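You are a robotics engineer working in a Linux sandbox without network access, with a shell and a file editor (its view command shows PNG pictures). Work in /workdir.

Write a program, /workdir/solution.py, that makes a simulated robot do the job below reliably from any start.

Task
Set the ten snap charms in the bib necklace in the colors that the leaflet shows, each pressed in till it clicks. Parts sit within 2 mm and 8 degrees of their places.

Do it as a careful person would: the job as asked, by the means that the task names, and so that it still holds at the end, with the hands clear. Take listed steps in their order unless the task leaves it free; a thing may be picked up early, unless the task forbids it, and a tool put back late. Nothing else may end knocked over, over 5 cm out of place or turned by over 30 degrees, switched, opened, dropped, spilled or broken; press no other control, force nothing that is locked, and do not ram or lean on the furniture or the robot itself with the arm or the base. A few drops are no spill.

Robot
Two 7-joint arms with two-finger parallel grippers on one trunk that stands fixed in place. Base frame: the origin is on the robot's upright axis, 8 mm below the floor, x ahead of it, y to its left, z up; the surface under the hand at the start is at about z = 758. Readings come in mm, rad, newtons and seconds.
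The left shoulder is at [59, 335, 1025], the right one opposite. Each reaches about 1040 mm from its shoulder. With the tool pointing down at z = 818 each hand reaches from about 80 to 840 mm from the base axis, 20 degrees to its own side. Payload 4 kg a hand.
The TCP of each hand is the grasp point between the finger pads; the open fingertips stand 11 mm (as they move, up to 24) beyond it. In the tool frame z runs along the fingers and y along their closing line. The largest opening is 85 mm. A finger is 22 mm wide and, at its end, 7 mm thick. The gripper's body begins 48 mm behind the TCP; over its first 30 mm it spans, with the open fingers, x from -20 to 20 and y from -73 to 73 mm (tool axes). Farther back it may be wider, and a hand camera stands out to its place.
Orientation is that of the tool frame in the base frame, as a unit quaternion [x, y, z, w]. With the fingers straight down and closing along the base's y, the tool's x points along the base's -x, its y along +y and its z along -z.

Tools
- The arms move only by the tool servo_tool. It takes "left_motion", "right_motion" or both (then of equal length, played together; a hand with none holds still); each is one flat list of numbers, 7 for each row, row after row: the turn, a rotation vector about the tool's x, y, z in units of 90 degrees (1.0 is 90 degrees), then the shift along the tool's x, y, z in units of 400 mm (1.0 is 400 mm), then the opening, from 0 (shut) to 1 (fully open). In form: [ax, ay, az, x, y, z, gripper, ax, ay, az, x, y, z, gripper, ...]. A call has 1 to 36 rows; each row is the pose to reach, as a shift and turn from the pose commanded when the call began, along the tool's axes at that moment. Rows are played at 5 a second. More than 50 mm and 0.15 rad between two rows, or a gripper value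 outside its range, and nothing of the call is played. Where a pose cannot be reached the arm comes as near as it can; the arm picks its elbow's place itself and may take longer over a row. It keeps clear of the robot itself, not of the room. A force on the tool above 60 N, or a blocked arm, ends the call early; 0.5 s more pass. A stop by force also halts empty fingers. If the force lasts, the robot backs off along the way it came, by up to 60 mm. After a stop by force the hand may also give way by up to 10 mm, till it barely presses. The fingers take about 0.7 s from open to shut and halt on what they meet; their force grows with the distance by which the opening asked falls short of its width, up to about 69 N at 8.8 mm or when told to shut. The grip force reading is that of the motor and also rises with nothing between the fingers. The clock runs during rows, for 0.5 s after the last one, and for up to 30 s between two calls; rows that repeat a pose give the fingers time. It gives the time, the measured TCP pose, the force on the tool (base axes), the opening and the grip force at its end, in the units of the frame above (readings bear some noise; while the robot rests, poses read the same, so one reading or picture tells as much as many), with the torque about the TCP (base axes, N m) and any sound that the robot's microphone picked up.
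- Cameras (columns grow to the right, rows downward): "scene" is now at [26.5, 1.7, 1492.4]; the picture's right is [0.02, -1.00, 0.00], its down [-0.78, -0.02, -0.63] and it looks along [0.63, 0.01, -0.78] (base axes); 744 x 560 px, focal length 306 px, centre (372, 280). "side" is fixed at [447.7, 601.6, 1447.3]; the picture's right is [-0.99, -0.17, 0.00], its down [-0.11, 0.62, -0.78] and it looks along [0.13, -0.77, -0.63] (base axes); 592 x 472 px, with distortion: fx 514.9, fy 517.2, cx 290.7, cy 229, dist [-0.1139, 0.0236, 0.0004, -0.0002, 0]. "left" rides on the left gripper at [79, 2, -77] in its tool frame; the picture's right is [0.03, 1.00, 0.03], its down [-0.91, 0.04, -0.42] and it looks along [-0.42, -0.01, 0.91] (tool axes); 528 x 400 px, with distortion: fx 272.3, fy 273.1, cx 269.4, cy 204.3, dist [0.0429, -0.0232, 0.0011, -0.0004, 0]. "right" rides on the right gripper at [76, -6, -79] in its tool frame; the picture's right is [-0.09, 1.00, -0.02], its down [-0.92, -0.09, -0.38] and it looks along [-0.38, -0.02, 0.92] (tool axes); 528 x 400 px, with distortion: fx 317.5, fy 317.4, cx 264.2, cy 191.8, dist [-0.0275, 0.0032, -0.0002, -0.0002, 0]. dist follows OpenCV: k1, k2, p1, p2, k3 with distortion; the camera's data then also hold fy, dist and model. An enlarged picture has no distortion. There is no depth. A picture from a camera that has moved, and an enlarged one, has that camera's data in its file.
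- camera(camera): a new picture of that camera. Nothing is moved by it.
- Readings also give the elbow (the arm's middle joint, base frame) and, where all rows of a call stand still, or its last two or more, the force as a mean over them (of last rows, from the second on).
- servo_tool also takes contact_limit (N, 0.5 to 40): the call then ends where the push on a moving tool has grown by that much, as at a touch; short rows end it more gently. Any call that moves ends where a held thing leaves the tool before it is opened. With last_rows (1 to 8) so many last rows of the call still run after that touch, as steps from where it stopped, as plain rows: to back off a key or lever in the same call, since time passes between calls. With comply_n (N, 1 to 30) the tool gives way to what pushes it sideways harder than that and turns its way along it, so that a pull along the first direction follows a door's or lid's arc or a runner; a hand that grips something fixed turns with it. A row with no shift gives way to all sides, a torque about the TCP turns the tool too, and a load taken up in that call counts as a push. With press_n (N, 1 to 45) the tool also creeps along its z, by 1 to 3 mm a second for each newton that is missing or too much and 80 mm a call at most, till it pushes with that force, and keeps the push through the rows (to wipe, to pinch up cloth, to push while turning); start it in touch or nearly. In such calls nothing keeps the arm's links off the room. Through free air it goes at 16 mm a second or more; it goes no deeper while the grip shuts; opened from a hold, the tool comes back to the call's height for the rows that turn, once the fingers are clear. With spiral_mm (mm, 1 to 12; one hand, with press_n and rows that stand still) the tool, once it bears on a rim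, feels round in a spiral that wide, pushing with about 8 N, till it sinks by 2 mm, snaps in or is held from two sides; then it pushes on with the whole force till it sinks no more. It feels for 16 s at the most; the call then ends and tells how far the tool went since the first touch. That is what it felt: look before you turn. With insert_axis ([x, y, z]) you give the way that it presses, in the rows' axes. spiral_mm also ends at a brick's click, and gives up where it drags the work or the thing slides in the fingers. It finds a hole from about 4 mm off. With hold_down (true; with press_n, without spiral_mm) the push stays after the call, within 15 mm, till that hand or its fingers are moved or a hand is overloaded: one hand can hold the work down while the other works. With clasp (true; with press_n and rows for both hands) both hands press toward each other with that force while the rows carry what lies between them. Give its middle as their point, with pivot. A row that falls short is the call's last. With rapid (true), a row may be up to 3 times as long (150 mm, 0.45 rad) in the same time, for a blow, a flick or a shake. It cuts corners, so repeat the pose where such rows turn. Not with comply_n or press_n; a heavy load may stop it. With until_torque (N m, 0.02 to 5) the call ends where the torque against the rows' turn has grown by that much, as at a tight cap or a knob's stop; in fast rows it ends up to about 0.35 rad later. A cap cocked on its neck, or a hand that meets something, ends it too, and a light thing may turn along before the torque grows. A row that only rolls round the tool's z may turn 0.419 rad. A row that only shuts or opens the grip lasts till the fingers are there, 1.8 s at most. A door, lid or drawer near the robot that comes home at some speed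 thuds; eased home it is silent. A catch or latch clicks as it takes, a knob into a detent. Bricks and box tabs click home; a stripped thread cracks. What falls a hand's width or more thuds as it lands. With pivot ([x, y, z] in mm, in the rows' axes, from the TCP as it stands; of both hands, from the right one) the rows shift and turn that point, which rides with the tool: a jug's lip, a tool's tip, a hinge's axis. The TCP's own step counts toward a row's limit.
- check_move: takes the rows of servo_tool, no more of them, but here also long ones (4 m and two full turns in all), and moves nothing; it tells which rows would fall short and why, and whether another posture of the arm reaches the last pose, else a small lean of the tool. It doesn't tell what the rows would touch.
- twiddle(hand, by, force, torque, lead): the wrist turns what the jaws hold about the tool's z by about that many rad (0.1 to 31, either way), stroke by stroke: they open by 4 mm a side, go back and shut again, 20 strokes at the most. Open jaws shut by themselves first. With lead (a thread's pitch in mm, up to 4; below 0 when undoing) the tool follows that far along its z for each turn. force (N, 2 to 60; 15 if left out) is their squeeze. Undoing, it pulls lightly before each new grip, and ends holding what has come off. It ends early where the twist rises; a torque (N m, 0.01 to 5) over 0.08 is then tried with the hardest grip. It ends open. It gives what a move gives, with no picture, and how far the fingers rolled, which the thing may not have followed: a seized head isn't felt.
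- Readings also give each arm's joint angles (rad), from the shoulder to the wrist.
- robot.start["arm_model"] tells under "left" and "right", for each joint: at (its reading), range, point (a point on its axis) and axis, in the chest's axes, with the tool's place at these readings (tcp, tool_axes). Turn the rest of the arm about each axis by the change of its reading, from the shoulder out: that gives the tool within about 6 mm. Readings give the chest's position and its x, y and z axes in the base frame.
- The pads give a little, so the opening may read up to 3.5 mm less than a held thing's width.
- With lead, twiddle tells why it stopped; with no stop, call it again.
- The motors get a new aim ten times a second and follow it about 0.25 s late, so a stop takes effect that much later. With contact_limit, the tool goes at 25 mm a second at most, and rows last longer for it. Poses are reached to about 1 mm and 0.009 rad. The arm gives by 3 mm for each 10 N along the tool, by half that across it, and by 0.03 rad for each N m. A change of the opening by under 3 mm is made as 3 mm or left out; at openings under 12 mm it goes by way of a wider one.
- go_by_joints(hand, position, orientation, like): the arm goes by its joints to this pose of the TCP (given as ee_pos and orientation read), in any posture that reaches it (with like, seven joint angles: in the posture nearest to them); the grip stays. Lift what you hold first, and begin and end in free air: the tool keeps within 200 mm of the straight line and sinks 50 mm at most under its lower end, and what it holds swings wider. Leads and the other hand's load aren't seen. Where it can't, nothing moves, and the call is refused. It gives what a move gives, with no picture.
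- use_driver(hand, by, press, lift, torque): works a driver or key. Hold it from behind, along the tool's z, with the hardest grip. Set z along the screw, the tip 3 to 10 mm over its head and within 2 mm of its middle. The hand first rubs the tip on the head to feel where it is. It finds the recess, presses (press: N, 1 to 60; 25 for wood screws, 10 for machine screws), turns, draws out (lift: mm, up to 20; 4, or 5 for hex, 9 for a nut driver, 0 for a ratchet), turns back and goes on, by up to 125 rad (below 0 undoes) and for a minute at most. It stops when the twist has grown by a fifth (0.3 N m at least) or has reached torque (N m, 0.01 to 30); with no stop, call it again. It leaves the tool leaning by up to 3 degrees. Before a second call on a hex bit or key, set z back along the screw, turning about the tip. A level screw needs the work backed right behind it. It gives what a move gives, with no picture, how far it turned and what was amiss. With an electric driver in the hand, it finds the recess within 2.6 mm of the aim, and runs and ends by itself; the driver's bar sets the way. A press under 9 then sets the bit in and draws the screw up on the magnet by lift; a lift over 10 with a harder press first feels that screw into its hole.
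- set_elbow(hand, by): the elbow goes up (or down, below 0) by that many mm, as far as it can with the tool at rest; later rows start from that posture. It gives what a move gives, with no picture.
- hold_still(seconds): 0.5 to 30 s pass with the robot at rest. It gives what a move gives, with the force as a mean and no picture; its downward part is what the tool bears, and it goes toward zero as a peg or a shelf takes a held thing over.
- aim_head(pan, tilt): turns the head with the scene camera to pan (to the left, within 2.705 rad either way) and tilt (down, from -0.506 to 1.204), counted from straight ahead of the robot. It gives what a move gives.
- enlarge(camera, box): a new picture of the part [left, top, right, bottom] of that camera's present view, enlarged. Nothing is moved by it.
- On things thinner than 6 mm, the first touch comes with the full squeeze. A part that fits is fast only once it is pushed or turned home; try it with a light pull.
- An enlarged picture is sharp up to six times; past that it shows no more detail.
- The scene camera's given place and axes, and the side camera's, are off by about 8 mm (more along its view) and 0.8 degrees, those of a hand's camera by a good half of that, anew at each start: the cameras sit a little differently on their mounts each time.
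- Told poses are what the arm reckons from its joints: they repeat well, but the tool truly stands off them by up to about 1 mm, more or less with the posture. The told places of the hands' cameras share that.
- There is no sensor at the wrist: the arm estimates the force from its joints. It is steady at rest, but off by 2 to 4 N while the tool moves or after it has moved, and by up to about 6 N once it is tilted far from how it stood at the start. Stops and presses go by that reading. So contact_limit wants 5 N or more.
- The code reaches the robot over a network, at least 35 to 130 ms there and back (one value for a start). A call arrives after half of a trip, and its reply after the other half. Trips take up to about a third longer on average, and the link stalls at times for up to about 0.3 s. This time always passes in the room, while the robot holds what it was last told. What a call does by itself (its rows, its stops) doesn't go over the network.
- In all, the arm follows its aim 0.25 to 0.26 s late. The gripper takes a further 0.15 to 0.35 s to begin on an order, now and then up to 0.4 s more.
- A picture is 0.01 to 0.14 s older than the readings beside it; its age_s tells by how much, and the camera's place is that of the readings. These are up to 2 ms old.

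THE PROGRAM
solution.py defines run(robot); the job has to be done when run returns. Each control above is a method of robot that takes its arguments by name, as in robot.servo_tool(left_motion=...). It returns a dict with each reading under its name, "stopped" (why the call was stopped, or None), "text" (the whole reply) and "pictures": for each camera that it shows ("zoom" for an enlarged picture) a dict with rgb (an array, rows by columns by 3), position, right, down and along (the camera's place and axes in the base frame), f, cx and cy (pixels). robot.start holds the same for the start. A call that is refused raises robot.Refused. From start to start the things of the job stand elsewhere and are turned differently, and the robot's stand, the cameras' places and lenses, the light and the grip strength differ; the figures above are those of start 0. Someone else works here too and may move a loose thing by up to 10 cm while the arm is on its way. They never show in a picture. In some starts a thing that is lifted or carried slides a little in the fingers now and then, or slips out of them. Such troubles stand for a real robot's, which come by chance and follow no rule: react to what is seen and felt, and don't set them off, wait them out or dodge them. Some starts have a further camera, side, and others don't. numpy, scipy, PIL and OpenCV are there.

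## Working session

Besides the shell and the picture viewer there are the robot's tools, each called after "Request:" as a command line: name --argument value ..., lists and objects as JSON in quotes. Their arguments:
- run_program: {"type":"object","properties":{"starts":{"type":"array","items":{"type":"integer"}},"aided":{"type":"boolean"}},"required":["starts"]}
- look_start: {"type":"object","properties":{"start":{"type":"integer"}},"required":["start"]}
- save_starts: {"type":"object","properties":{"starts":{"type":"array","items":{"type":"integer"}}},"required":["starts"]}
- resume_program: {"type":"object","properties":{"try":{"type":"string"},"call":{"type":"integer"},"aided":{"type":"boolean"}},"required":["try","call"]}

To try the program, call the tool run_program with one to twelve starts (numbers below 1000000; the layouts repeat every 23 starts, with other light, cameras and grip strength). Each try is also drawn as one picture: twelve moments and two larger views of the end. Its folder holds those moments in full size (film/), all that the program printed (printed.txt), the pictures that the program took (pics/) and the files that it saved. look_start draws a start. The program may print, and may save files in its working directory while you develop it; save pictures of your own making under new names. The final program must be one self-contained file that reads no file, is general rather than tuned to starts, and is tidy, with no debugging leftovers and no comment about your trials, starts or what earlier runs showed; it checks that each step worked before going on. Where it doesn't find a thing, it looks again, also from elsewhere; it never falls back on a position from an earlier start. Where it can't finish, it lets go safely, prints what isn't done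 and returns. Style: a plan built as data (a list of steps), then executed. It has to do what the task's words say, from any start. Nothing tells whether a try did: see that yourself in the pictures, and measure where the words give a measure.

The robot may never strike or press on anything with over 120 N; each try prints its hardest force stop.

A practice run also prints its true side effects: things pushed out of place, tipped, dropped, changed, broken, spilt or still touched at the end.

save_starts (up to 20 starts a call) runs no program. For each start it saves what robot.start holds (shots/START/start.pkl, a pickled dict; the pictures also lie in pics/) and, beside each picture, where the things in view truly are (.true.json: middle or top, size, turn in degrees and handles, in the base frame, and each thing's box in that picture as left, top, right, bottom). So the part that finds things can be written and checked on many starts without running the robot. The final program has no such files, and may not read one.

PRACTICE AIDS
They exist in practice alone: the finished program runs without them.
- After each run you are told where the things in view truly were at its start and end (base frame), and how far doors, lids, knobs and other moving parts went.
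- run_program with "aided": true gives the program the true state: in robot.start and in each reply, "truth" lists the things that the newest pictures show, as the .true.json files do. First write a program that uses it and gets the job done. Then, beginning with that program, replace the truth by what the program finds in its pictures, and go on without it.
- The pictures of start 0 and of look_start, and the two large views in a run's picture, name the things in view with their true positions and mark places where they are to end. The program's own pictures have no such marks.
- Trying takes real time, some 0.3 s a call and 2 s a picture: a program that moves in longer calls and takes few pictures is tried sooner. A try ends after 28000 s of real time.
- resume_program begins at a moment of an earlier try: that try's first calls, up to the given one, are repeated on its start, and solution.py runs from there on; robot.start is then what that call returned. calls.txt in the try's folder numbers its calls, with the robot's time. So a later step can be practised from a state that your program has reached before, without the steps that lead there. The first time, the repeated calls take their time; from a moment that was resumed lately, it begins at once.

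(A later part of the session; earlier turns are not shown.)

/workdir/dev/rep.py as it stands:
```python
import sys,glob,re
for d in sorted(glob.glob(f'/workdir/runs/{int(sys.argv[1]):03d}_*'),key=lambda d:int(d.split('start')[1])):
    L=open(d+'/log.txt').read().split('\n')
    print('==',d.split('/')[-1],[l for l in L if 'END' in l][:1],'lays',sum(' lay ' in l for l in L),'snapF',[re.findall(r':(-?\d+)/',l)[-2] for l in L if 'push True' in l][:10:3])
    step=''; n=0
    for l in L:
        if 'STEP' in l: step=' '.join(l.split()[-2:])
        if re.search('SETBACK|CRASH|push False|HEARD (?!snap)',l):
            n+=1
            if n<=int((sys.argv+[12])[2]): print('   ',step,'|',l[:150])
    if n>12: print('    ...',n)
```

```bash
cd /workdir && python dev/rep.py 30 | head -120; ls runs | tail -15
```

```text
== 030_start69 [' 991  1681 END empty [3] cpu 288 pics 341'] lays 1 snapF ['21', '16', '15']
    2 purple |  107   175 SETBACK the charm slipped out of the fingers
    2 purple |  130   218 SETBACK the charm slipped out of the fingers
    3 purple |  182   314 SETBACK no charm is where one was seen
    3 purple |  197   335 SETBACK the charm has another colour
    3 purple |  229   386 SETBACK the charm slipped out of the fingers
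    4 teal |  289   481 SETBACK the charm slipped out of the fingers
    4 teal |  310   520 SETBACK the charm is no longer where it was
    4 teal |  334   560 SETBACK the hand met something: stopped in row 2 (right hand): the force on the tool changed by as much as was asked; the commanded pose no
    4 teal |  356   596 SETBACK the hand met something: stopped in row 1 (right hand): the force on the tool changed by as much as was asked; the commanded pose no
    4 teal |  387   646 SETBACK the hand met something: stopped in row 1 (right hand): the force on the tool changed by as much as was asked; the commanded pose no
    4 teal |  420   698 SETBACK no charm is where one was seen
    4 teal |  454   759 SETBACK no charm is where one was seen
    ... 22
== 030_start70 [' 713  1158 END empty [] cpu 185 pics 180'] lays 6 snapF ['19', '16', '17', '18']
    2 pink |  116   182 SETBACK the charm slipped out of the fingers
    2 pink |  142   226 SETBACK the charm slipped out of the fingers
    2 pink |  176   285 SETBACK the charm slipped out of the fingers
    2 pink |  176   285 SETBACK the charm slipped out of the fingers
    2 pink |  204   334 SETBACK the charm slipped out of the fingers
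    2 pink |  229   380 SETBACK the charm slipped out of the fingers
    2 pink |  254   420 SETBACK the charm slipped out of the fingers
    9 purple |  605   991 SETBACK the charm is no longer where it was
== 030_start78 [' 976  1682 END empty [] cpu 307 pics 316'] lays 3 snapF ['15', '24', '15', '16']
    1 purple |   79   126 SETBACK the charm slipped out of the fingers
    4 purple |  197   315 SETBACK no charm is where one was seen
    4 purple |  218   346 SETBACK no charm is where one was seen
    4 purple |  263   422 SETBACK the charm has another colour
    4 purple |  285   457 SETBACK no charm is where one was seen
    4 purple |  324   541 SETBACK no charm is where one was seen
    4 purple |  365   609 SETBACK no charm is where one was seen
    4 purple |  407   698 SETBACK no charm is where one was seen
    4 purple |  448   770 SETBACK no charm is where one was seen
    4 purple |  495   851 SETBACK no charm is where one was seen
    4 purple |  536   928 SETBACK no charm is where one was seen
    5 teal |  557   970 SETBACK the charm slipped out of the fingers
    ... 16
== 030_start80 [' 974  1716 END empty [2] cpu 402 pics 339'] lays 3 snapF ['15', '17', '18']
    1 purple |   76   123 SETBACK the charm slipped out of the fingers
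    1 purple |   98   164 SETBACK the charm slipped out of the fingers
    3 teal |  181   310 SETBACK the charm is no longer where it was
    3 teal |  211   355 SETBACK the charm slipped out of the fingers
    3 teal |  238   401 SETBACK the charm is fast in the necklace
    3 teal |  269   451 SETBACK the charm is fast in the necklace
    3 teal |  301   512 SETBACK no charm is where one was seen
    3 teal |  329   557 SETBACK no charm is where one was seen
    3 teal |  368   649 SETBACK no charm is where one was seen
    3 teal |  404   721 SETBACK no charm is where one was seen
    3 teal |  441   807 SETBACK no charm is where one was seen
    3 teal |  474   875 SETBACK no charm is where one was seen
    ... 23
== 030_start87 [' 663  1051 END empty [] cpu 155 pics 173'] lays 5 snapF ['19', '18', '20', '17']
    1 teal |   83   131 SETBACK the charm slipped out of the fingers
    3 purple |  187   290 SETBACK the charm slipped out of the fingers
    7 blue |  397   630 SETBACK the charm has another colour
    7 blue |  447   712 SETBACK the charm is no longer where it was
    8 pink |  552   884 SETBACK the charm slipped out of the fingers
== 030_start91 [' 726  1186 END empty [] cpu 215 pics 195'] lays 5 snapF ['15', '18', '17', '18']
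    2 blue |  108   173 SETBACK the charm is no longer where it was
    2 blue |  137   222 SETBACK the charm slipped out of the fingers
    3 blue |  217   368 SETBACK the charm slipped out of the fingers
    3 blue |  263   468 SETBACK the charm slipped out of the fingers
    3 blue |  293   514 SETBACK the charm slipped out of the fingers
    3 blue |  341   587 SETBACK the charm has another colour
    3 blue |  377   644 SETBACK the charm slipped out of the fingers
    3 blue |  377   644 SETBACK the charm slipped out of the fingers
    3 blue |  403   686 SETBACK the charm slipped out of the fingers
029_start52
029_start53
029_start54
029_start56
029_start57
029_start60
029_start61
029_start65
029_start67
030_start69
030_start70
030_start78
030_start80
030_start87
030_start91
```

```bash
cd /workdir && cat parts/f_job.py
```

```text
# ---------------------------------------------------------------- the job

WORK_AREA, WORK_HALF = np.array([670.0, 0.0, 752.0]), np.array([300.0, 540.0])
HAND_DOUBT = np.array([4, 4, 10, 0.008, 0.008, 0.008])
HEAD_DOUBT = np.array([8, 8, 25, 0.014, 0.014, 0.014])
# Added lean, roll, angle off the tool's axis and distance of the views that calibrate a hand's camera.
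CALIBRATION_VIEWS = [(15, 0, 22, 280), (0, -95, 15, 230), (25, 0, 8, 230), (10, 0, 28, 180), (0, 95, 15, 230),
                     (5, 0, 25, 230)]
HELD_PUSH, HARDEST_PUSH, LIGHT_PULL = 26.0, 42.0, 4.0
SQUEEZE = 5.0  # by how much the opening asked falls short of a charm's width


def require(condition, complaint):
    if not condition:
        raise Setback(complaint)


class Job:
    def __init__(self, robot):
        self.robot = robot
        self.head = Head(robot)
        self.arms = [Arm(robot, side) for side in ('left', 'right')]
        self.measured = {}
        self.board = self.scene = self.colours = None
        self.empty = list(range(len(LATTICE)))
        self.socket = self.charm = self.held = self.seat = None
        self.tried = []
        self.random = np.random.default_rng(0)

    @property
    def colour(self):
        return self.colours[self.socket]

    @property
    def target(self):
        return self.board.sockets[self.socket]

    def is_set(self):
        """Whether the present socket has its charm. The click may come as late as when the fingers let go."""
        if self.arm.clicked and self.socket in self.empty:
            self.empty.remove(self.socket)
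            if self.held:
                self.held.fast = True
        self.arm.clicked = False
        return self.socket is not None and self.socket not in self.empty

    def whim(self, count):
        """Random costs, larger after each failed try, so that the next try goes another way."""
        return self.random.random(count) * np.clip(len(self.tried) - 1, 0, 3)

    # ------------------------------------------------------------ moving

    def move(self, pose, **options):
        if not self.held:
            self.arm.opening = pose.opening
        self.arm.move(pose.place, pose.axes, step=30.0 if self.held else 45.0, **options)
        if self.held and not self.arm.holds():
            self.held = None
            raise Setback('the charm slipped out of the fingers')
        require(not self.arm.stopped, f'the hand met something: {self.arm.stopped}')

    def head_for(self, goal):
        for pose in plan_route(self.arm, self.scene, goal):
            self.move(pose)

    def travel(self, goal):
        self.head_for(goal)
        if not self.arm.is_at(goal.place, goal.axes, 3):
            self.move(goal)
        if not self.arm.is_at(goal.place, goal.axes, 8):
            self.arm.missed.append(goal)
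            raise Setback('the arm fell short of a pose')

    def lower(self, pose, rises):
        """Comes down to the pose by stages, stopping at any touch."""
        for rise in rises:
            self.move(pose.raised(rise), contact_limit=8)
        if not self.arm.is_at(pose.raised(rises[-1]).place, pose.axes, 0.8):
            self.move(pose.raised(rises[-1]))
        require(self.arm.is_at(pose.raised(rises[-1]).place, pose.axes, 2.5), 'something is in the way of the fingers')

    def take_arm(self, arm):
        if arm is not self.arm:
            self.park()
        self.arm = arm

    def park(self):
        """Empties the hands and brings them beside the trunk, clear of the work and out of the head's view."""
        if self.held and self.held.fast:
            self.let_go(self.seat.opening)
        elif self.scene and self.arm.place[2] < self.scene.desk + 70:
            self.move(Pose(self.arm.place, self.arm.axes, self.arm.opening).raised(35))
        if self.held:
            self.lay_down()
        if self.scene and not self.arm.is_at(*self.arm.rest, 30):
            self.head_for(Pose(*self.arm.rest))
        for arm in self.arms:
            arm.relax()
            require(arm.is_at(*arm.rest, 30), f'the {arm.side} arm did not come to rest')

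    # ------------------------------------------------------------ looking

    def survey(self):
        """Finds the board, the holder, the charms and the other things with the head's camera."""
        corners = WORK_AREA + block((-1, 1), (-1, 1), [0]) * np.append(WORK_HALF, 0)
        wide, known = self.head.shoot(corners, 0), self.board
        level = known.centre[2] if known else WORK_AREA[2] + BOARD_HEIGHT
        board = find_board(wide, np.append(WORK_AREA[:2], level), WORK_HALF, known.scale if known else 1.0,
                           known.yaw + np.arange(-48, 49, 3) if known else np.arange(0.0, 360, 3))
        close = board and self.head.shoot(board.centre, 150)
        named = board and name_sockets(spot_sockets(close, board), board, self.empty, 15 if self.measured else 50)
        if not board or len(named) < len(self.empty) / 2 - 1:
            self.head.aim_anew()
            raise Setback('the necklace is not to be seen')
        self.board = settle_board(board, named) if named else board
        self.head.adapt([close, wide], self.board)
        self.scene = Scene(wide, self.head.wood, self.board, find_holder(wide, WORK_AREA, WORK_HALF, self.board))
        self.scene.charms = [Charm(self.colours[k], socket + self.board.scale * CHARM_HALF * UP, UP, fast=True)
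                             for k, socket in enumerate(self.board.sockets) if k not in self.empty]
        self.note_charms(self.head, self.head.shoot(self.scene.bases[-1].centre, 190))
        self.note_charms(self.head, close)

    def note_charms(self, camera, picture):
        self.scene.charms += spot_charms(picture, camera.wood, self.scene, self.scene.charms)

    def read_leaflet(self):
        """Takes the colours from the leaflet once two readings of its finished necklace agree."""
        wide = self.head.shoot(self.board.centre + 150 * self.scene.backward, 420)
        readings = []
        for pixel in panel_places(wide)[:5]:
            reading = read_panel(self.head.shoot(wide.place + 1000 * wide.ray(pixel), 150))
            if reading and reading in readings:
                self.colours = reading
                return
            readings.append(reading)
        self.head.aim_anew()
        raise Setback('the leaflet cannot be read')

    def sight_sockets(self, camera, margin):
        picture = camera.shoot(self.board.centre, margin)
        named = name_sockets(spot_sockets(picture, self.board, 130), self.board, self.empty, 60)
        require(len(named) >= 8, 'the sockets are not where they were')
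        self.board = settle_board(self.board, named)
        return picture, list(named), picture.pixel(np.array(list(named.values())))

    def calibrate_hands(self):
        """Measures the board's height and size, and how each hand's camera sits, from several views of it."""
        for arm in self.arms:
            lean = np.clip((norm((self.board.centre - arm.shoulder)[:2]) - 600) / 8, 12, 30)
            turns = np.array([leaning(arm.bearing(self.board.centre), lean + more, roll)
                              for more, roll, _, _ in CALIBRATION_VIEWS])
            places = np.array([viewpoints(arm, self.board.centre, axes, *view[2:])
                               for axes, view in zip(turns, CALIBRATION_VIEWS)])
            usable = awkwardness(arm, self.scene, places, turns) < 8
            if arm in self.measured or usable.sum() < 4:
                continue
            self.take_arm(arm)
            sightings = []
            for place, axes in zip(places[usable], turns[usable]):
                self.travel(Pose(place, axes))
                sightings.append(self.sight_sockets(arm.camera, 90))
            fix, board, misfit = calibrate(sightings, self.board, HAND_DOUBT, board_known=False)
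            require(misfit < 1.8, 'the views of the necklace disagree')
            arm.camera.fix, self.measured[arm] = fix, (board.centre[2], board.scale)
            arm.camera.adapt([sighting[0] for sighting in sightings], board)
            level, scale = np.mean(list(self.measured.values()), axis=0)
            self.board = Board(np.append(board.centre[:2], level), board.yaw, scale)
        require(self.measured, 'the necklace is out of reach')

    def calibrate_head(self):
        """Brings the head's camera into line with a hand's, by the sockets as both see them."""
        self.head.fix = np.zeros(6)
        before = self.sight_sockets(self.head, 150)
        self.take_arm(min(self.measured, key=lambda arm: norm(arm.shoulder - self.scene.middle)))
        axes = leaning(self.arm.bearing(self.board.centre), 30)
        self.travel(Pose(viewpoints(self.arm, self.board.centre, axes, 28, 210), axes))
        self.sight_sockets(self.arm.camera, 90)
        board = self.board
        self.park()
        fix, _, misfit = calibrate([before, self.sight_sockets(self.head, 150)], board, HEAD_DOUBT, board_known=True)
        require(misfit < 2.5, 'the views of the necklace disagree')
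        self.head.fix, self.board = fix, board

    def sight(self, charm, margin=32):
        camera = self.arm.camera
        return Sight(camera.shoot(charm.centre, margin), charm.centre, charm.colour, camera.wood, self.board.scale)

    def refind(self, charm, margin=32):
        return self.sight(charm, margin).refind(charm)

    def need(self, charm):
        """How surely a charm has to be moved: it lies on the socket, or has the colour, which a side view may hide."""
        if charm.covers(self.target, 20):
            return 3.0
        if charm.colour == self.colour:
            return 1.0
        akin = charm.colour in family_of(self.colour)
        return 0.1 + 0.4 * akin if charm.axis[2] < 0.5 else 0.05 * akin

    def suits(self, charm):
        """Whether to set the charm. After vain tries a colour that is easily mistaken will do: the click decides."""
        return charm.colour in (family_of(self.colour) if len(self.tried) > 3 else [self.colour])

    def promise(self, charm):
        """How worthwhile it is to go for a thing that was spotted."""
        if charm.fast:
            return 0.0
        failures = sum(charm.covers(place, 12) for place in self.tried)
        return (self.need(charm) * ramp(charm.trust, 0.44, 0.85) * 0.4 ** failures
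                * math.exp(-(norm(charm.centre - self.scene.middle) / 420) ** 4))

    def further_pictures(self):
        """Pictures of all the desk from the head, then of the board and the holder from the hands."""
        for offset in block((-150, 130), (0, 340, -340), [0]):
            yield self.head, self.head.shoot(WORK_AREA + offset, 165)
        if max(map(self.promise, self.scene.charms), default=0) > 0.06:
            return
        for thing in reversed(self.scene.bases):
            point = thing.centre + 60 * self.scene.backward + 40 * UP
            self.take_arm(min(self.measured, key=lambda arm: norm(arm.shoulder - point)))
            for view in plan_views(self.arm, self.scene, point, self.whim):
                self.travel(view)
                yield self.arm.camera, self.arm.camera.shoot(point, 400)

    def choose_charm(self):
        """Picks the handiest of the promising charms; looks further while there is none."""
        pictures = self.further_pictures()
        while (best := max(map(self.promise, self.scene.charms), default=0)) < 0.3 and (more := next(pictures, None)):
            self.note_charms(*more)
        require(best > 0.001, f'no {self.colour} charm is to be found')
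        self.charm = min((charm for charm in self.scene.charms if self.promise(charm) > 0.5 * best),
                         key=lambda charm: self.best_arm(charm)[0] - 2 * self.promise(charm))
        self.scene.charms = [charm for charm in self.scene.charms if charm is not self.charm]
        self.tried.append(self.charm.centre)

    def best_arm(self, charm):
        """(cost, arm) for the arm that has the better grasp of the charm; the arm in use has a small edge."""
        scene = copy.copy(self.scene)
        scene.charms = [other for other in scene.charms if other is not charm]
        edge = 0 if self.arm.is_at(*self.arm.rest, 30) else 1.5
        return min(((plan_grasp(arm, scene, charm, self.target, self.whim)[0].cost + self.whim(1)[0]
                     - edge * (arm is self.arm), arm) for arm in self.measured), key=lambda option: option[0])

    def inspect(self):
        """Measures the charm's place and tilt from two sides, or three if it doesn't plainly stand upright."""
        sights, charm = [], None
        for view in plan_views(self.arm, self.scene, self.charm.centre, self.whim):
            self.travel(view)
            sights.append(self.sight(self.charm))
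            if len(sights) > 1:
                charm = fit_charm(sights, self.charm.centre, 21, self.board, self.scene.holder)
                if charm.trust > 0.8 and charm.axis[2] == 1:
                    break
        require(charm and charm.trust > 0.56, 'no charm is where one was seen')
        self.charm = charm

    # ------------------------------------------------------------ handling a charm

    def fetch_charm(self):
        """Ends with the charm held so that it can be set; lays it down and takes it anew as often as that needs."""
        for _ in range(5):
            for _ in self.measured:
                self.take_arm(self.best_arm(self.charm)[1])
                self.inspect()
                if self.best_arm(self.charm)[1] is self.arm:
                    break
            require(self.suits(self.charm) or self.need(self.charm) >= 0.1, 'the charm has another colour')
            if self.pick_up() and self.suits(self.held):
                return
            self.lay_down()
        raise Setback('the charm would not come upright')

    def pick_up(self):
        """Grips and lifts the charm; tells whether it can be set as it is held."""
        arm, charm, width = self.arm, self.charm, 2 * CHARM_RADIUS * self.board.scale
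        grasp, direct = plan_grasp(arm, self.scene, charm, self.target, self.whim)
        require(grasp.cost < UNFIT, 'there is no room to grip the charm')
        self.travel(grasp.raised(35))
        seen = self.refind(charm)
        require(seen.trust > 0.4 and norm(seen.centre - charm.centre) < 5, 'the charm is no longer where it was')
        shift = (seen.centre - charm.centre) / 2
        grasp.place, charm.centre = grasp.place + shift, charm.centre + shift
        self.lower(grasp, (12, 4, 0))
        arm.grip(width - SQUEEZE)
        require(arm.holds(), 'the fingers missed the charm')
        self.held = Charm(charm.colour, (charm.centre - arm.place) @ arm.axes * [1, 0, 1],
                          squared(charm.axis @ arm.axes))
        if self.board.beside(charm.centre) < 0 and self.resists_pull(grasp):
            self.move(grasp)
            self.let_go(grasp.opening)
            self.empty = [socket for socket in self.empty if not charm.covers(self.board.sockets[socket], 4)]
            raise Setback('the charm is fast in the necklace')
        self.move(grasp.raised(35))
        return direct and abs(arm.width + 0.3 - width) < 1.2

    def resists_pull(self, grasp):
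        idle = self.arm.force
        self.move(grasp.raised(12))
        return idle[2] - self.arm.force[2] > LIGHT_PULL

    def lay_down(self):
        pose = plan_laying(self.arm, self.scene, self.held)
        require(pose.cost < UNFIT, 'there is no room to lay the charm down')
        self.travel(pose.raised(35))
        with contextlib.suppress(Setback):
            self.lower(pose, (5, 0))
        require(self.held, 'the charm slipped out of the fingers')
        self.let_go(pose.opening)

    def let_go(self, opening):
        arm = self.arm
        self.charm = Charm(self.held.colour, arm.place + arm.axes @ self.held.centre, arm.axes @ self.held.axis)
        arm.grip(opening)
        if arm.width < opening - 2:
            arm.grip(opening + 3)
        self.held = None
        self.move(Pose(arm.place, arm.axes, arm.opening).raised(35))

    def find_socket(self):
        """Carries the charm close to the socket and measures the socket's place from there."""
        self.travel(self.plan_seat(self.held).raised(45, back=45))
        picture = self.arm.camera.shoot(self.board.centre, 90)
        named = name_sockets(spot_sockets(picture, self.board, 160), self.board, self.empty, 120)
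        expected = self.target
        if named:
            self.scene.board = self.board = settle_board(self.board, named)
        require(self.socket in named and norm(self.target - expected) < 8, 'the socket is no longer where it was')
        self.board.centre += (named[self.socket] - self.board.holes[self.socket]) / 2

    def plan_seat(self, held):
        self.seat = plan_setting(self.arm, self.scene, held, self.target)
        require(self.seat.cost < UNFIT, 'the socket cannot be reached with this grip')
        return self.seat

    def line_up(self):
        """Holds the charm just over the socket and centres it by sight, as it may have slid in the fingers."""
        arm, seat = self.arm, self.seat
        for _ in range(4):
            seat.place = self.target + self.board.scale * CHARM_HALF * UP - seat.axes @ self.held.centre
            self.move(seat.raised(22))
            self.lower(seat, [10])
            expected = arm.place + arm.axes @ self.held.centre
            seen = self.refind(Charm(self.colour, expected, UP), 22)
            require(seen.trust > 0.5, 'the charm does not sit right in the fingers')
            self.held.centre = (seen.centre - arm.place) @ arm.axes
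            if norm(seen.centre - expected) < 1.5:
                seat.place = seat.place + (expected - seen.centre) * [1, 1, 0]
                self.lower(seat, [6])
                return
        raise Setback('the charm keeps sliding in the fingers')

    def push(self, pose, limit):
        """Presses straight down, step by step, till the click or the limit of force; then takes the load off."""
        arm = self.arm
        start, axes, idle = arm.place, arm.axes, arm.force
        # The arm is springy: to push straight down, its aim has to draw in toward the shoulder as it sinks.
        down = 0.36 * unit((arm.shoulder - start) * [1, 1, 0]) - UP
        step, ordered = pose.place - start - 2 * UP, np.zeros(3)
        while True:
            arm.play(step @ axes, step=2.5, wait=2)
            ordered, force = ordered + step, arm.force - idle
            astray = norm(ordered) > 80 or arm.place[2] < pose.place[2] - 6
            if self.is_set() or force[2] > limit or arm.stopped or astray:
                break
            step = 4 * down + 0.25 * force * [1, 1, 0] if force[2] > 3 else -3 * UP
        arm.play(np.zeros(3) if arm.stopped else (arm.place - start - ordered - UP) @ axes, step=8.0)

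    def press_in(self):
        self.push(self.seat, HELD_PUSH)
        self.let_go(self.seat.opening)

    def press_home(self):
        """If the charm sits in its socket but has not clicked, presses on it with the shut fingertips."""
        if self.is_set():
            return
        half = self.board.scale * CHARM_HALF
        self.charm = Charm(self.colour, self.target + (half + 0.5) * UP, UP)
        seen = self.refind(self.charm)
        require(seen.trust > 0.55 and seen.covers(self.target, 2.5), 'the charm did not go into the socket')
        axis = UP @ leaning(0, 25)
        seat = self.plan_seat(Charm(self.colour, [-PAD_HALF, 0.0, fingertip(0)] - half * axis, axis))
        seat.opening = 0.0
        self.travel(seat.raised(35))
        self.lower(seat, [6])
        self.push(seat, HARDEST_PUSH)
        self.move(seat.raised(35))

    def sort_out(self):
        """A charm that doesn't click is not the one for this socket: it is laid aside."""
        if not self.is_set():
            self.pick_up()
            self.lay_down()
            self.tried += 2 * [self.charm.centre]
            raise Setback('the charm did not click')

    def check_necklace(self):
        picture = self.head.shoot(self.board.centre, 120)
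        seen = spot_charms(picture, self.head.wood, self.scene, [])
        for number, (socket, colour) in enumerate(zip(self.board.sockets, self.colours)):
            require(number in self.empty or any(charm.colour in family_of(colour) and charm.covers(socket, 6)
                                                for charm in seen),
                    f'no {colour} charm shows in socket {number + 1}')

    def perform(self, step):
        """Carries out a step, starting it over after each setback. Gives the last complaint if it fails for good."""
        self.socket, self.tried, complaint = step.socket, [], None
        for _ in range(step.tries):
            if self.is_set():
                return None
            try:
                for action in step.actions:
                    action(self)
                return None
            except (Setback, self.robot.Refused, ValueError, cv2.error) as trouble:
                complaint = str(trouble)
        return None if self.is_set() else complaint


# ---------------------------------------------------------------- the plan

@dataclass
class Step:
    aim: str
    actions: list
    tries: int = 6
    vital: bool = False
    socket: int = None


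LOOK = [Job.park, Job.survey]
SET_CHARM = [Job.choose_charm, Job.fetch_charm, Job.find_socket, Job.line_up, Job.press_in, Job.press_home,
             Job.sort_out]
# Row by row, as in the leaflet. The second round only takes up sockets that the first had to leave empty.
SETTING = [Step(f'set the charm in socket {socket + 1}', LOOK + SET_CHARM, tries=tries, socket=socket)
           for tries in (10, 5) for socket in range(len(LATTICE))]
PLAN = [
    Step('read the leaflet', LOOK + [Job.read_leaflet], vital=True),
    Step('measure the necklace', LOOK + [Job.calibrate_hands], vital=True),
    Step('match the cameras', LOOK + [Job.calibrate_head], vital=True),
    *SETTING,
    Step('clear the hands and check the necklace', LOOK + [Job.check_necklace]),
]


def run(robot):
    job = Job(robot)
    complaints = {step.aim: 'not begun' for step in PLAN}
    for step in PLAN:
        complaints[step.aim] = job.perform(step)
        if complaints[step.aim] and step.vital:
            job.perform(Step('clear the hands', [Job.park]))
            break
    undone = [f'{aim} ({complaint})' for aim, complaint in complaints.items() if complaint]
    print('Not done: ' + '; '.join(undone) if undone else 'All ten charms have clicked into their sockets.')
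```

```bash
cd /workdir && cat parts/e_plans.py
```

```text
# ---------------------------------------------------------------- room for the hand

def block(xs, ys, zs):
    return np.array(list(itertools.product(xs, ys, zs)), float)


PAD_HALF = 11.0
HAND_BODY = np.vstack([block((-20, 20), (-70, -35, 0, 35, 70), (-48, -78)), block([-55], (-38, 0, 38), (-85, -120)),
                       block((60, 85), (-18, 18), [-82]), block([96], (-18, 18), [-104]),
                       block((-45, 80), (-45, 45), (-150, -190)), block((-45, 45), (-45, 45), (-250, -340))])


def fingertip(opening):
    """How far the fingertips, which swing on links, stand beyond the TCP."""
    return math.sqrt(57.15 ** 2 - (opening / 2 - 5.3) ** 2) - 32.85


def fingers(opening):
    y, z = opening / 2, fingertip(opening)
    one = np.vstack([block(np.linspace(-PAD_HALF, PAD_HALF, 5), (y, y + 7), z - np.array([0, 6, 13, 24])),
                     block((-7.5, 0, 7.5), [y + 13.5], z - np.array([6, 13, 22, 32])),
                     block((-15, 15), (y + 10, y + 29), [z - 42])])
    return np.vstack([one, one * [1, -1, 1]])


def posed(points, places, turns):
    return places[:, None] + points @ turns.transpose(0, 2, 1)


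class Scene:
    """What lies on the desk. Of the things that aren't part of the job, only the outline in `picture` is known."""

    STEP = 2.0

    def __init__(self, picture, wood, board, holder):
        self.board, self.holder, self.charms = board, holder, []
        self.eye, self.desk = picture.place, board.desk
        self.middle = np.mean([thing.centre for thing in self.bases], axis=0)
        across = np.cross(holder.centre - board.centre, UP) if holder else self.middle * [1, 1, 0]
        self.backward = unit(across * np.sign(across @ self.middle))
        self.points = grid(np.array([800.0, 0.0, self.desk]), (500, 800), self.STEP)
        rgb, self.seen = picture.sample(self.points, blur(picture.rgb, 0.7))
        tint, light = shades(rgb)[..., :2], shades(rgb)[..., 2]
        foreign = (tint @ wood < 0.55 * wood @ wood) | (angle_between(tint, wood) > 22)
        foreign |= np.abs(light - blur(light * ~foreign, 40) / (blur(~foreign, 40) + 1e-6) + 0.2) > 0.65
        foreign &= (self.points - self.middle) @ self.backward > -200
        for thing in self.bases:
            for level in np.linspace(self.desk, thing.centre[2], 3):
                foreign &= thing.beside(self.in_line(self.points, level)) > 4
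        _, holes, stats, _ = cv2.connectedComponentsWithStats(1 - morph(foreign, cv2.MORPH_CLOSE, 5), connectivity=4)
        foreign = (holes == 0) | (stats[holes, cv2.CC_STAT_AREA] < 400)
        large = morph(morph(foreign, cv2.MORPH_OPEN, 15), cv2.MORPH_DILATE, 5) & foreign
        self.gaps = self.STEP * (cv2.distanceTransform(1 - large, cv2.DIST_L2, 5)
                                 - cv2.distanceTransform(large, cv2.DIST_L2, 5))

    @property
    def bases(self):
        return [thing for thing in (self.board, self.holder) if thing]

    def in_line(self, points, level):
        """Where the head's lines of sight through the points meet a level."""
        return self.eye + (points - self.eye) * (self.eye[2] - level) / np.maximum(self.eye[2] - points[..., 2:], 50)

    def beside_clutter(self, points):
        cells = np.moveaxis((points - self.points[0, 0])[..., 1::-1], -1, 0) / self.STEP
        return map_coordinates(self.gaps, cells, order=1, mode='nearest')

    def clearances(self, points):
        """For each thing and each set of points, the least distance between them."""
        height = points[..., 2] - self.desk
        distances = [height, prism_distance(self.beside_clutter(points) - 2.5, height - 17)]
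        distances += [thing.distance(points) for thing in self.bases]
        for charm in self.charms:
            tipped, offset = norm(charm.axis[:2]), points - charm.centre
            distances.append(prism_distance(norm(offset[..., :2]) - self.board.scale * CHARM_RADIUS - 2 * tipped,
                                            offset[..., 2] - self.board.scale * CHARM_HALF - 1 - 4 * tipped))
        return np.min(distances, axis=-1)

    def intrusion(self, points):
        """How deep each set of points reaches into what the clutter may fill, if it is tall or overhangs."""
        overhang = np.interp(points[..., 2] - self.desk, [0, 35, 150, 600], [0, 35, 35, 150])
        inside = np.minimum(overhang - self.beside_clutter(points),
                            -0.7 * self.beside_clutter(self.in_line(points, self.desk)))
        return np.maximum(inside.max(-1), 0)

    def crowding(self, points, room):
        """A cost for each set of points that grows fast where it comes within a few times `room` of things."""
        return 3 * np.exp(np.minimum(-self.clearances(points) / room, 5)).sum(0) + self.intrusion(points) / 12

    def free_spots(self, near):
        """Bare places of the desk, in line with the board and the holder; the handiest first."""
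        points = self.points[::15, ::15][self.seen[::15, ::15]]
        points = points[(np.abs((points - self.middle) @ self.backward) < 70) & (norm(points - self.middle) < 400)]
        room = self.clearances(points[:, None])[1:].min(0)
        return points[np.argsort(norm(points - near) + norm(points - self.middle) / 2 + 12 * np.maximum(70 - room, 0))]


# ---------------------------------------------------------------- choosing poses

@dataclass
class Pose:
    place: np.ndarray
    axes: np.ndarray
    opening: float = 85.0
    cost: float = 0.0

    def raised(self, rise, back=0.0):
        """The pose moved up and back within the plane of the pads."""
        behind = unit(np.cross(self.axes[:, 1], UP))
        return Pose(self.place + rise * np.cross(behind, self.axes[:, 1]) + back * behind, self.axes, self.opening)


DETOUR = 6.0  # the cost of laying a charm down to take it anew
# Tilts at which a charm is let go, and the work then left: it rights itself, stays on its side or rolls onto its dome.
WORK_LEFT = [0, 45, 56, 66, 90, 96, 103], [0, 1, 2, 10, 10, 11, 25]
GRASPING_LEANS = (-44, -38, -32, -22, -11, 0, 12, 22, 30, 38, 46, 52, 57)
LAYING_LEANS = range(-45, 61, 3)


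def lean_of(axis):
    """The tool's lean that sets a held charm upright; `axis` is the charm's, in the tool's axes."""
    return np.degrees(np.arctan2(axis[..., 0], -axis[..., 2]))


def leanings(arm, point, yaws, leans, rolls=(0,)):
    return np.array([leaning(arm.bearing(point) + yaw, lean, roll) for yaw, lean, roll in block(yaws, leans, rolls)])


def awkwardness(arm, scene, places, turns):
    """A cost for each pose: how far it strains the arm's joints, and how near the hand's body comes to things."""
    failures = sum((norm(places - pose.place) < 200) & (norm(turns - pose.axes).max(-1) < 0.7) for pose in arm.missed)
    return arm.model.strain(places, turns) + scene.crowding(posed(HAND_BODY, places, turns), 8.0) + 4 * failures


def cheapest(scene, places, turns, openings, costs):
    """The pose whose cost is least once the room for the fingers is counted in."""
    best = Pose(places[0], turns[0], cost=math.inf)
    order = np.argsort(costs)
    for batch in np.array_split(order, math.ceil(len(order) / 400)):
        if costs[batch[0]] > min(best.cost, UNFIT):
            break
        for opening, extra in openings:
            totals = costs[batch] + extra + scene.crowding(posed(fingers(opening), places[batch], turns[batch]), 1.3)
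            if totals.min() < best.cost:
                best = Pose(places[batch[totals.argmin()]], turns[batch[totals.argmin()]], opening, totals.min())
    return best


def setting_costs(arm, scene, socket, leans):
    """What it would cost to press a charm into the socket with each of these leans."""
    tried = np.arange(-25, 56, 8)
    turns = leanings(arm, socket, (-40, -20, 0, 20, 40), tried)
    costs = awkwardness(arm, scene, socket + 10 * UP - 22 * turns[:, :, 2], turns).reshape(-1, len(tried)).min(0)
    return np.interp(leans, tried, costs + ((tried - 30) / 25) ** 2, left=UNFIT, right=UNFIT)


def squared(axes):
    """The axes of charms, in the tool's axes, once the jaws have shut on their rims or on their ends."""
    return unit(axes * np.where(np.abs(axes[..., 1:2]) < 0.65, [1, 0, 1], [0, 1, 0]))


def release(scale, centres, axes, ups):
    """The TCP's height over the desk for letting go of held charms, and a cost for how they will come to lie."""
    tilts = angle_between(axes, ups)
    resting = scale * rest_height(np.cos(np.radians(tilts))) - np.einsum('...k,...k', centres, ups)
    drop = np.maximum(1.5 + PAD_HALF * np.abs(ups[..., 0]) - fingertip(20) * ups[..., 2] - resting, 0)
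    return resting + drop, np.interp(tilts, *WORK_LEFT) + (drop / np.interp(tilts, [35, 60], [7, 2])) ** 2


def laying_turns(arm, scene, spot):
    """The tool's axes that come into question for laying a charm on the spot, and their costs."""
    turns = leanings(arm, spot, range(-105, 106, 21), LAYING_LEANS)
    return turns, awkwardness(arm, scene, spot + 10 * UP - 24 * turns[:, :, 2], turns)


def detour_costs(arm, scene, centres, axes):
    """What it would cost to lay charms that are held so on the desk, and to go on from there."""
    turns, costs = laying_turns(arm, scene, scene.free_spots(arm.shoulder)[0])
    _, outcomes = release(scene.board.scale, centres[..., None, :], axes[..., None, :], turns[:len(LAYING_LEANS), 2])
    return DETOUR + (outcomes + costs.reshape(-1, len(LAYING_LEANS)).min(0)).min(-1)


def plan_grasp(arm, scene, charm, socket, whim):
    """The best grasp of the charm, and whether the charm can go into the socket as it is then held."""
    scale = scene.board.scale
    width = 2 * scale * CHARM_RADIUS
    tip = fingertip(width)

    level = leanings(arm, charm.centre, range(-120, 121, 10), GRASPING_LEANS)
    closing = level[:, :, 1]
    square = unit(closing - np.outer(closing @ charm.axis, charm.axis))
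    mend = unit(np.cross(closing, square)) * np.radians(angle_between(closing, square))[:, None]
    mended = (Rotation.from_rotvec(mend).as_matrix() @ level)[(norm(mend) > 0.01) & (norm(mend) < 0.45)]
    turns = np.concatenate([level, mended])
    axes = charm.axis @ turns
    skew, leans = np.abs(np.arcsin(np.clip(axes[:, 1], -1, 1))), lean_of(axes)
    costs = (awkwardness(arm, scene, charm.centre + 3 * UP - 21 * turns[:, :, 2], turns)
             + (skew > 0.02) + 3 * np.sin(2 * skew) ** 2 + whim(len(turns)))

    # The pads have to bite on the metal base, as they slide off the dome, and still spare the socket under it.
    seats = block((-10.5, -9.5, -8.5, -7, -5, -2.5, 0, 2.5, 5, 7, 8.5, 9.5, 10.5), [0],
                  tip - np.array([0, 0.6, 1.2, 2, 3, 4.5, 6.5]))
    touch = seats[:, None] + scale * BASE_HALF * axes[:, None, None] * [[-1], [0], [1]]
    bite = np.minimum(PAD_HALF - np.abs(touch[..., 0]), tip - touch[..., 2]).max(-1)
    spare = scale * BASE_HALF - axes @ (seats - tip * UP).T - PAD_HALF * np.abs(axes[:, :1])
    direct = (setting_costs(arm, scene, socket, leans) + UNFIT * (skew > 0.02))[:, None] + 2 * np.exp(-spare)
    centres = (seats + scale * (CHARM_HALF - BASE_HALF) * axes[:, None]) * [1, 0, 1]
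    detour = detour_costs(arm, scene, centres, squared(axes)[:, None])
    costs = costs[:, None] + 10 * np.exp(-bite / 0.7) + np.exp(-bite / 3) + np.minimum(direct, detour)

    places = charm.centre - centres @ turns.transpose(0, 2, 1)
    openings = [(width + 9, 0.0), (width + 6, 0.4), (width + 4, 1.3)]
    options = []
    for straight, chosen in ((True, direct <= detour), (False, direct > detour)):
        pose = cheapest(scene, places.reshape(-1, 3), np.repeat(turns, len(seats), 0), openings[:2 + straight],
                        np.where(chosen, costs, math.inf).ravel())
        options.append((pose, straight))
    return min(options, key=lambda option: option[0].cost)


def plan_setting(arm, scene, held, socket):
    """The pose that holds the charm upright in the socket, with the opening that lets go of it there."""
    scale = scene.board.scale
    yaws = np.arange(-80, 81, 5)
    turns = leanings(arm, socket, yaws, [lean_of(held.axis)])
    places = socket + scale * CHARM_HALF * UP - turns @ held.centre
    width = 2 * scale * CHARM_RADIUS
    return cheapest(scene, places, turns, [(width + 8, 0.0), (width + 5, 0.7)],
                    awkwardness(arm, scene, places, turns) + (yaws / 50) ** 2)


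def plan_laying(arm, scene, held):
    """The pose that lays the held charm on the bare desk, as nearly upright as it can, its dome toward the arm."""
    options = []
    for rank, spot in enumerate(scene.free_spots(arm.shoulder)[:3]):
        turns, costs = laying_turns(arm, scene, spot)
        heights, outcomes = release(scene.board.scale, held.centre, held.axis, turns[:, 2])
        tipped = (turns @ held.axis)[:, :2]
        costs += outcomes + 0.3 * rank + norm(tipped) + tipped @ unit((spot - arm.shoulder)[:2])
        places = spot + np.outer(heights, UP) - turns @ held.centre * [1, 1, 0]
        options.append(cheapest(scene, places, turns, [(arm.width + 7, 0.0)], costs))
    return min(options, key=lambda pose: pose.cost)


def viewpoints(arm, point, turns, below, distance):
    """Places from which the hand's camera has the point `below` degrees off the tool's axis, toward the fingers."""
    return point - turns @ (arm.eye + distance * turn('y', -below) @ UP)


def plan_views(arm, scene, point, whim):
    """Three poses that show the point unhidden and from different sides; the first two make a good pair."""
    turns = leanings(arm, point, [0], (5, 18, 32, 48), (-100, -65, 0, 65, 100))
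    places = np.concatenate([viewpoints(arm, point, turns, below, 255) for below in (12, 30, 43)])
    turns = np.tile(turns, (3, 1, 1))
    sights = unit(places + turns @ arm.eye - point)
    hidden = scene.clearances(point + sights[:, None] * np.arange(14, 80, 6)[:, None])[1:].min(0)
    costs = (awkwardness(arm, scene, places, turns) + 3 * scene.crowding(posed(fingers(85), places, turns), 12.0)
             + scene.intrusion(posed(HAND_BODY, places, turns)) / 4 + (np.maximum(8 - hidden, 0) / 4) ** 2
             + ((angle_between(sights, UP) - 48) / 20) ** 2 + whim(len(turns)))
    alike = np.interp(angle_between(sights[:, None], sights), [0, 25, 50, 90], [30, 5, 1.8, 0.2])
    pair = list(np.unravel_index((costs[:, None] + costs + alike).argmin(), alike.shape))
    return [Pose(places[k], turns[k], cost=costs[k]) for k in pair + [(costs + alike[pair].sum(0)).argmin()]
            if costs[k] < UNFIT / 2]


def plan_route(arm, scene, goal):
    """Poses that lead to the goal: straight, or over and around things; the wrist turns the way it has room."""
    easy = Rotation.from_matrix(leaning(arm.bearing((arm.place + goal.place) / 2), 20))
    first, last = (easy.inv() * Rotation.from_matrix([arm.axes, goal.axes])).as_rotvec()
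    shares = np.clip(np.linspace(-0.5, 1.5, 25), 0, 1)[:, None]
    bulge = np.minimum(2 - np.abs(np.linspace(-2, 2, 25)), 1)[:, None]
    turns = (easy * Rotation.from_rotvec(first + shares * (last - first))).as_matrix()
    line = arm.place + shares * (goal.place - arm.place)
    hand = np.vstack([fingers(arm.width)[::4], fingers(goal.opening)[::4], HAND_BODY])
    routes = []
    for rise, back in itertools.product((0, 35, 80), (0, 60, 140)):
        places = line + bulge * (rise * UP + back * unit((arm.shoulder - line) * [1, 1, 0]))
        risk = scene.crowding(posed(hand, places, turns), 9.0)
        stops = slice(6, None, 6) if rise or back else slice(12 if norm(last - first) > 1.5 else 24, None, 12)
        cost = risk[6:19].max() + risk.mean() + (rise + back) / 80 + arm.model.strain(places[stops], turns[stops]).max()
        routes.append((cost, [Pose(*pose, goal.opening) for pose in zip(places[stops], turns[stops])]))
    return min(routes, key=lambda route: route[0])[1]
```

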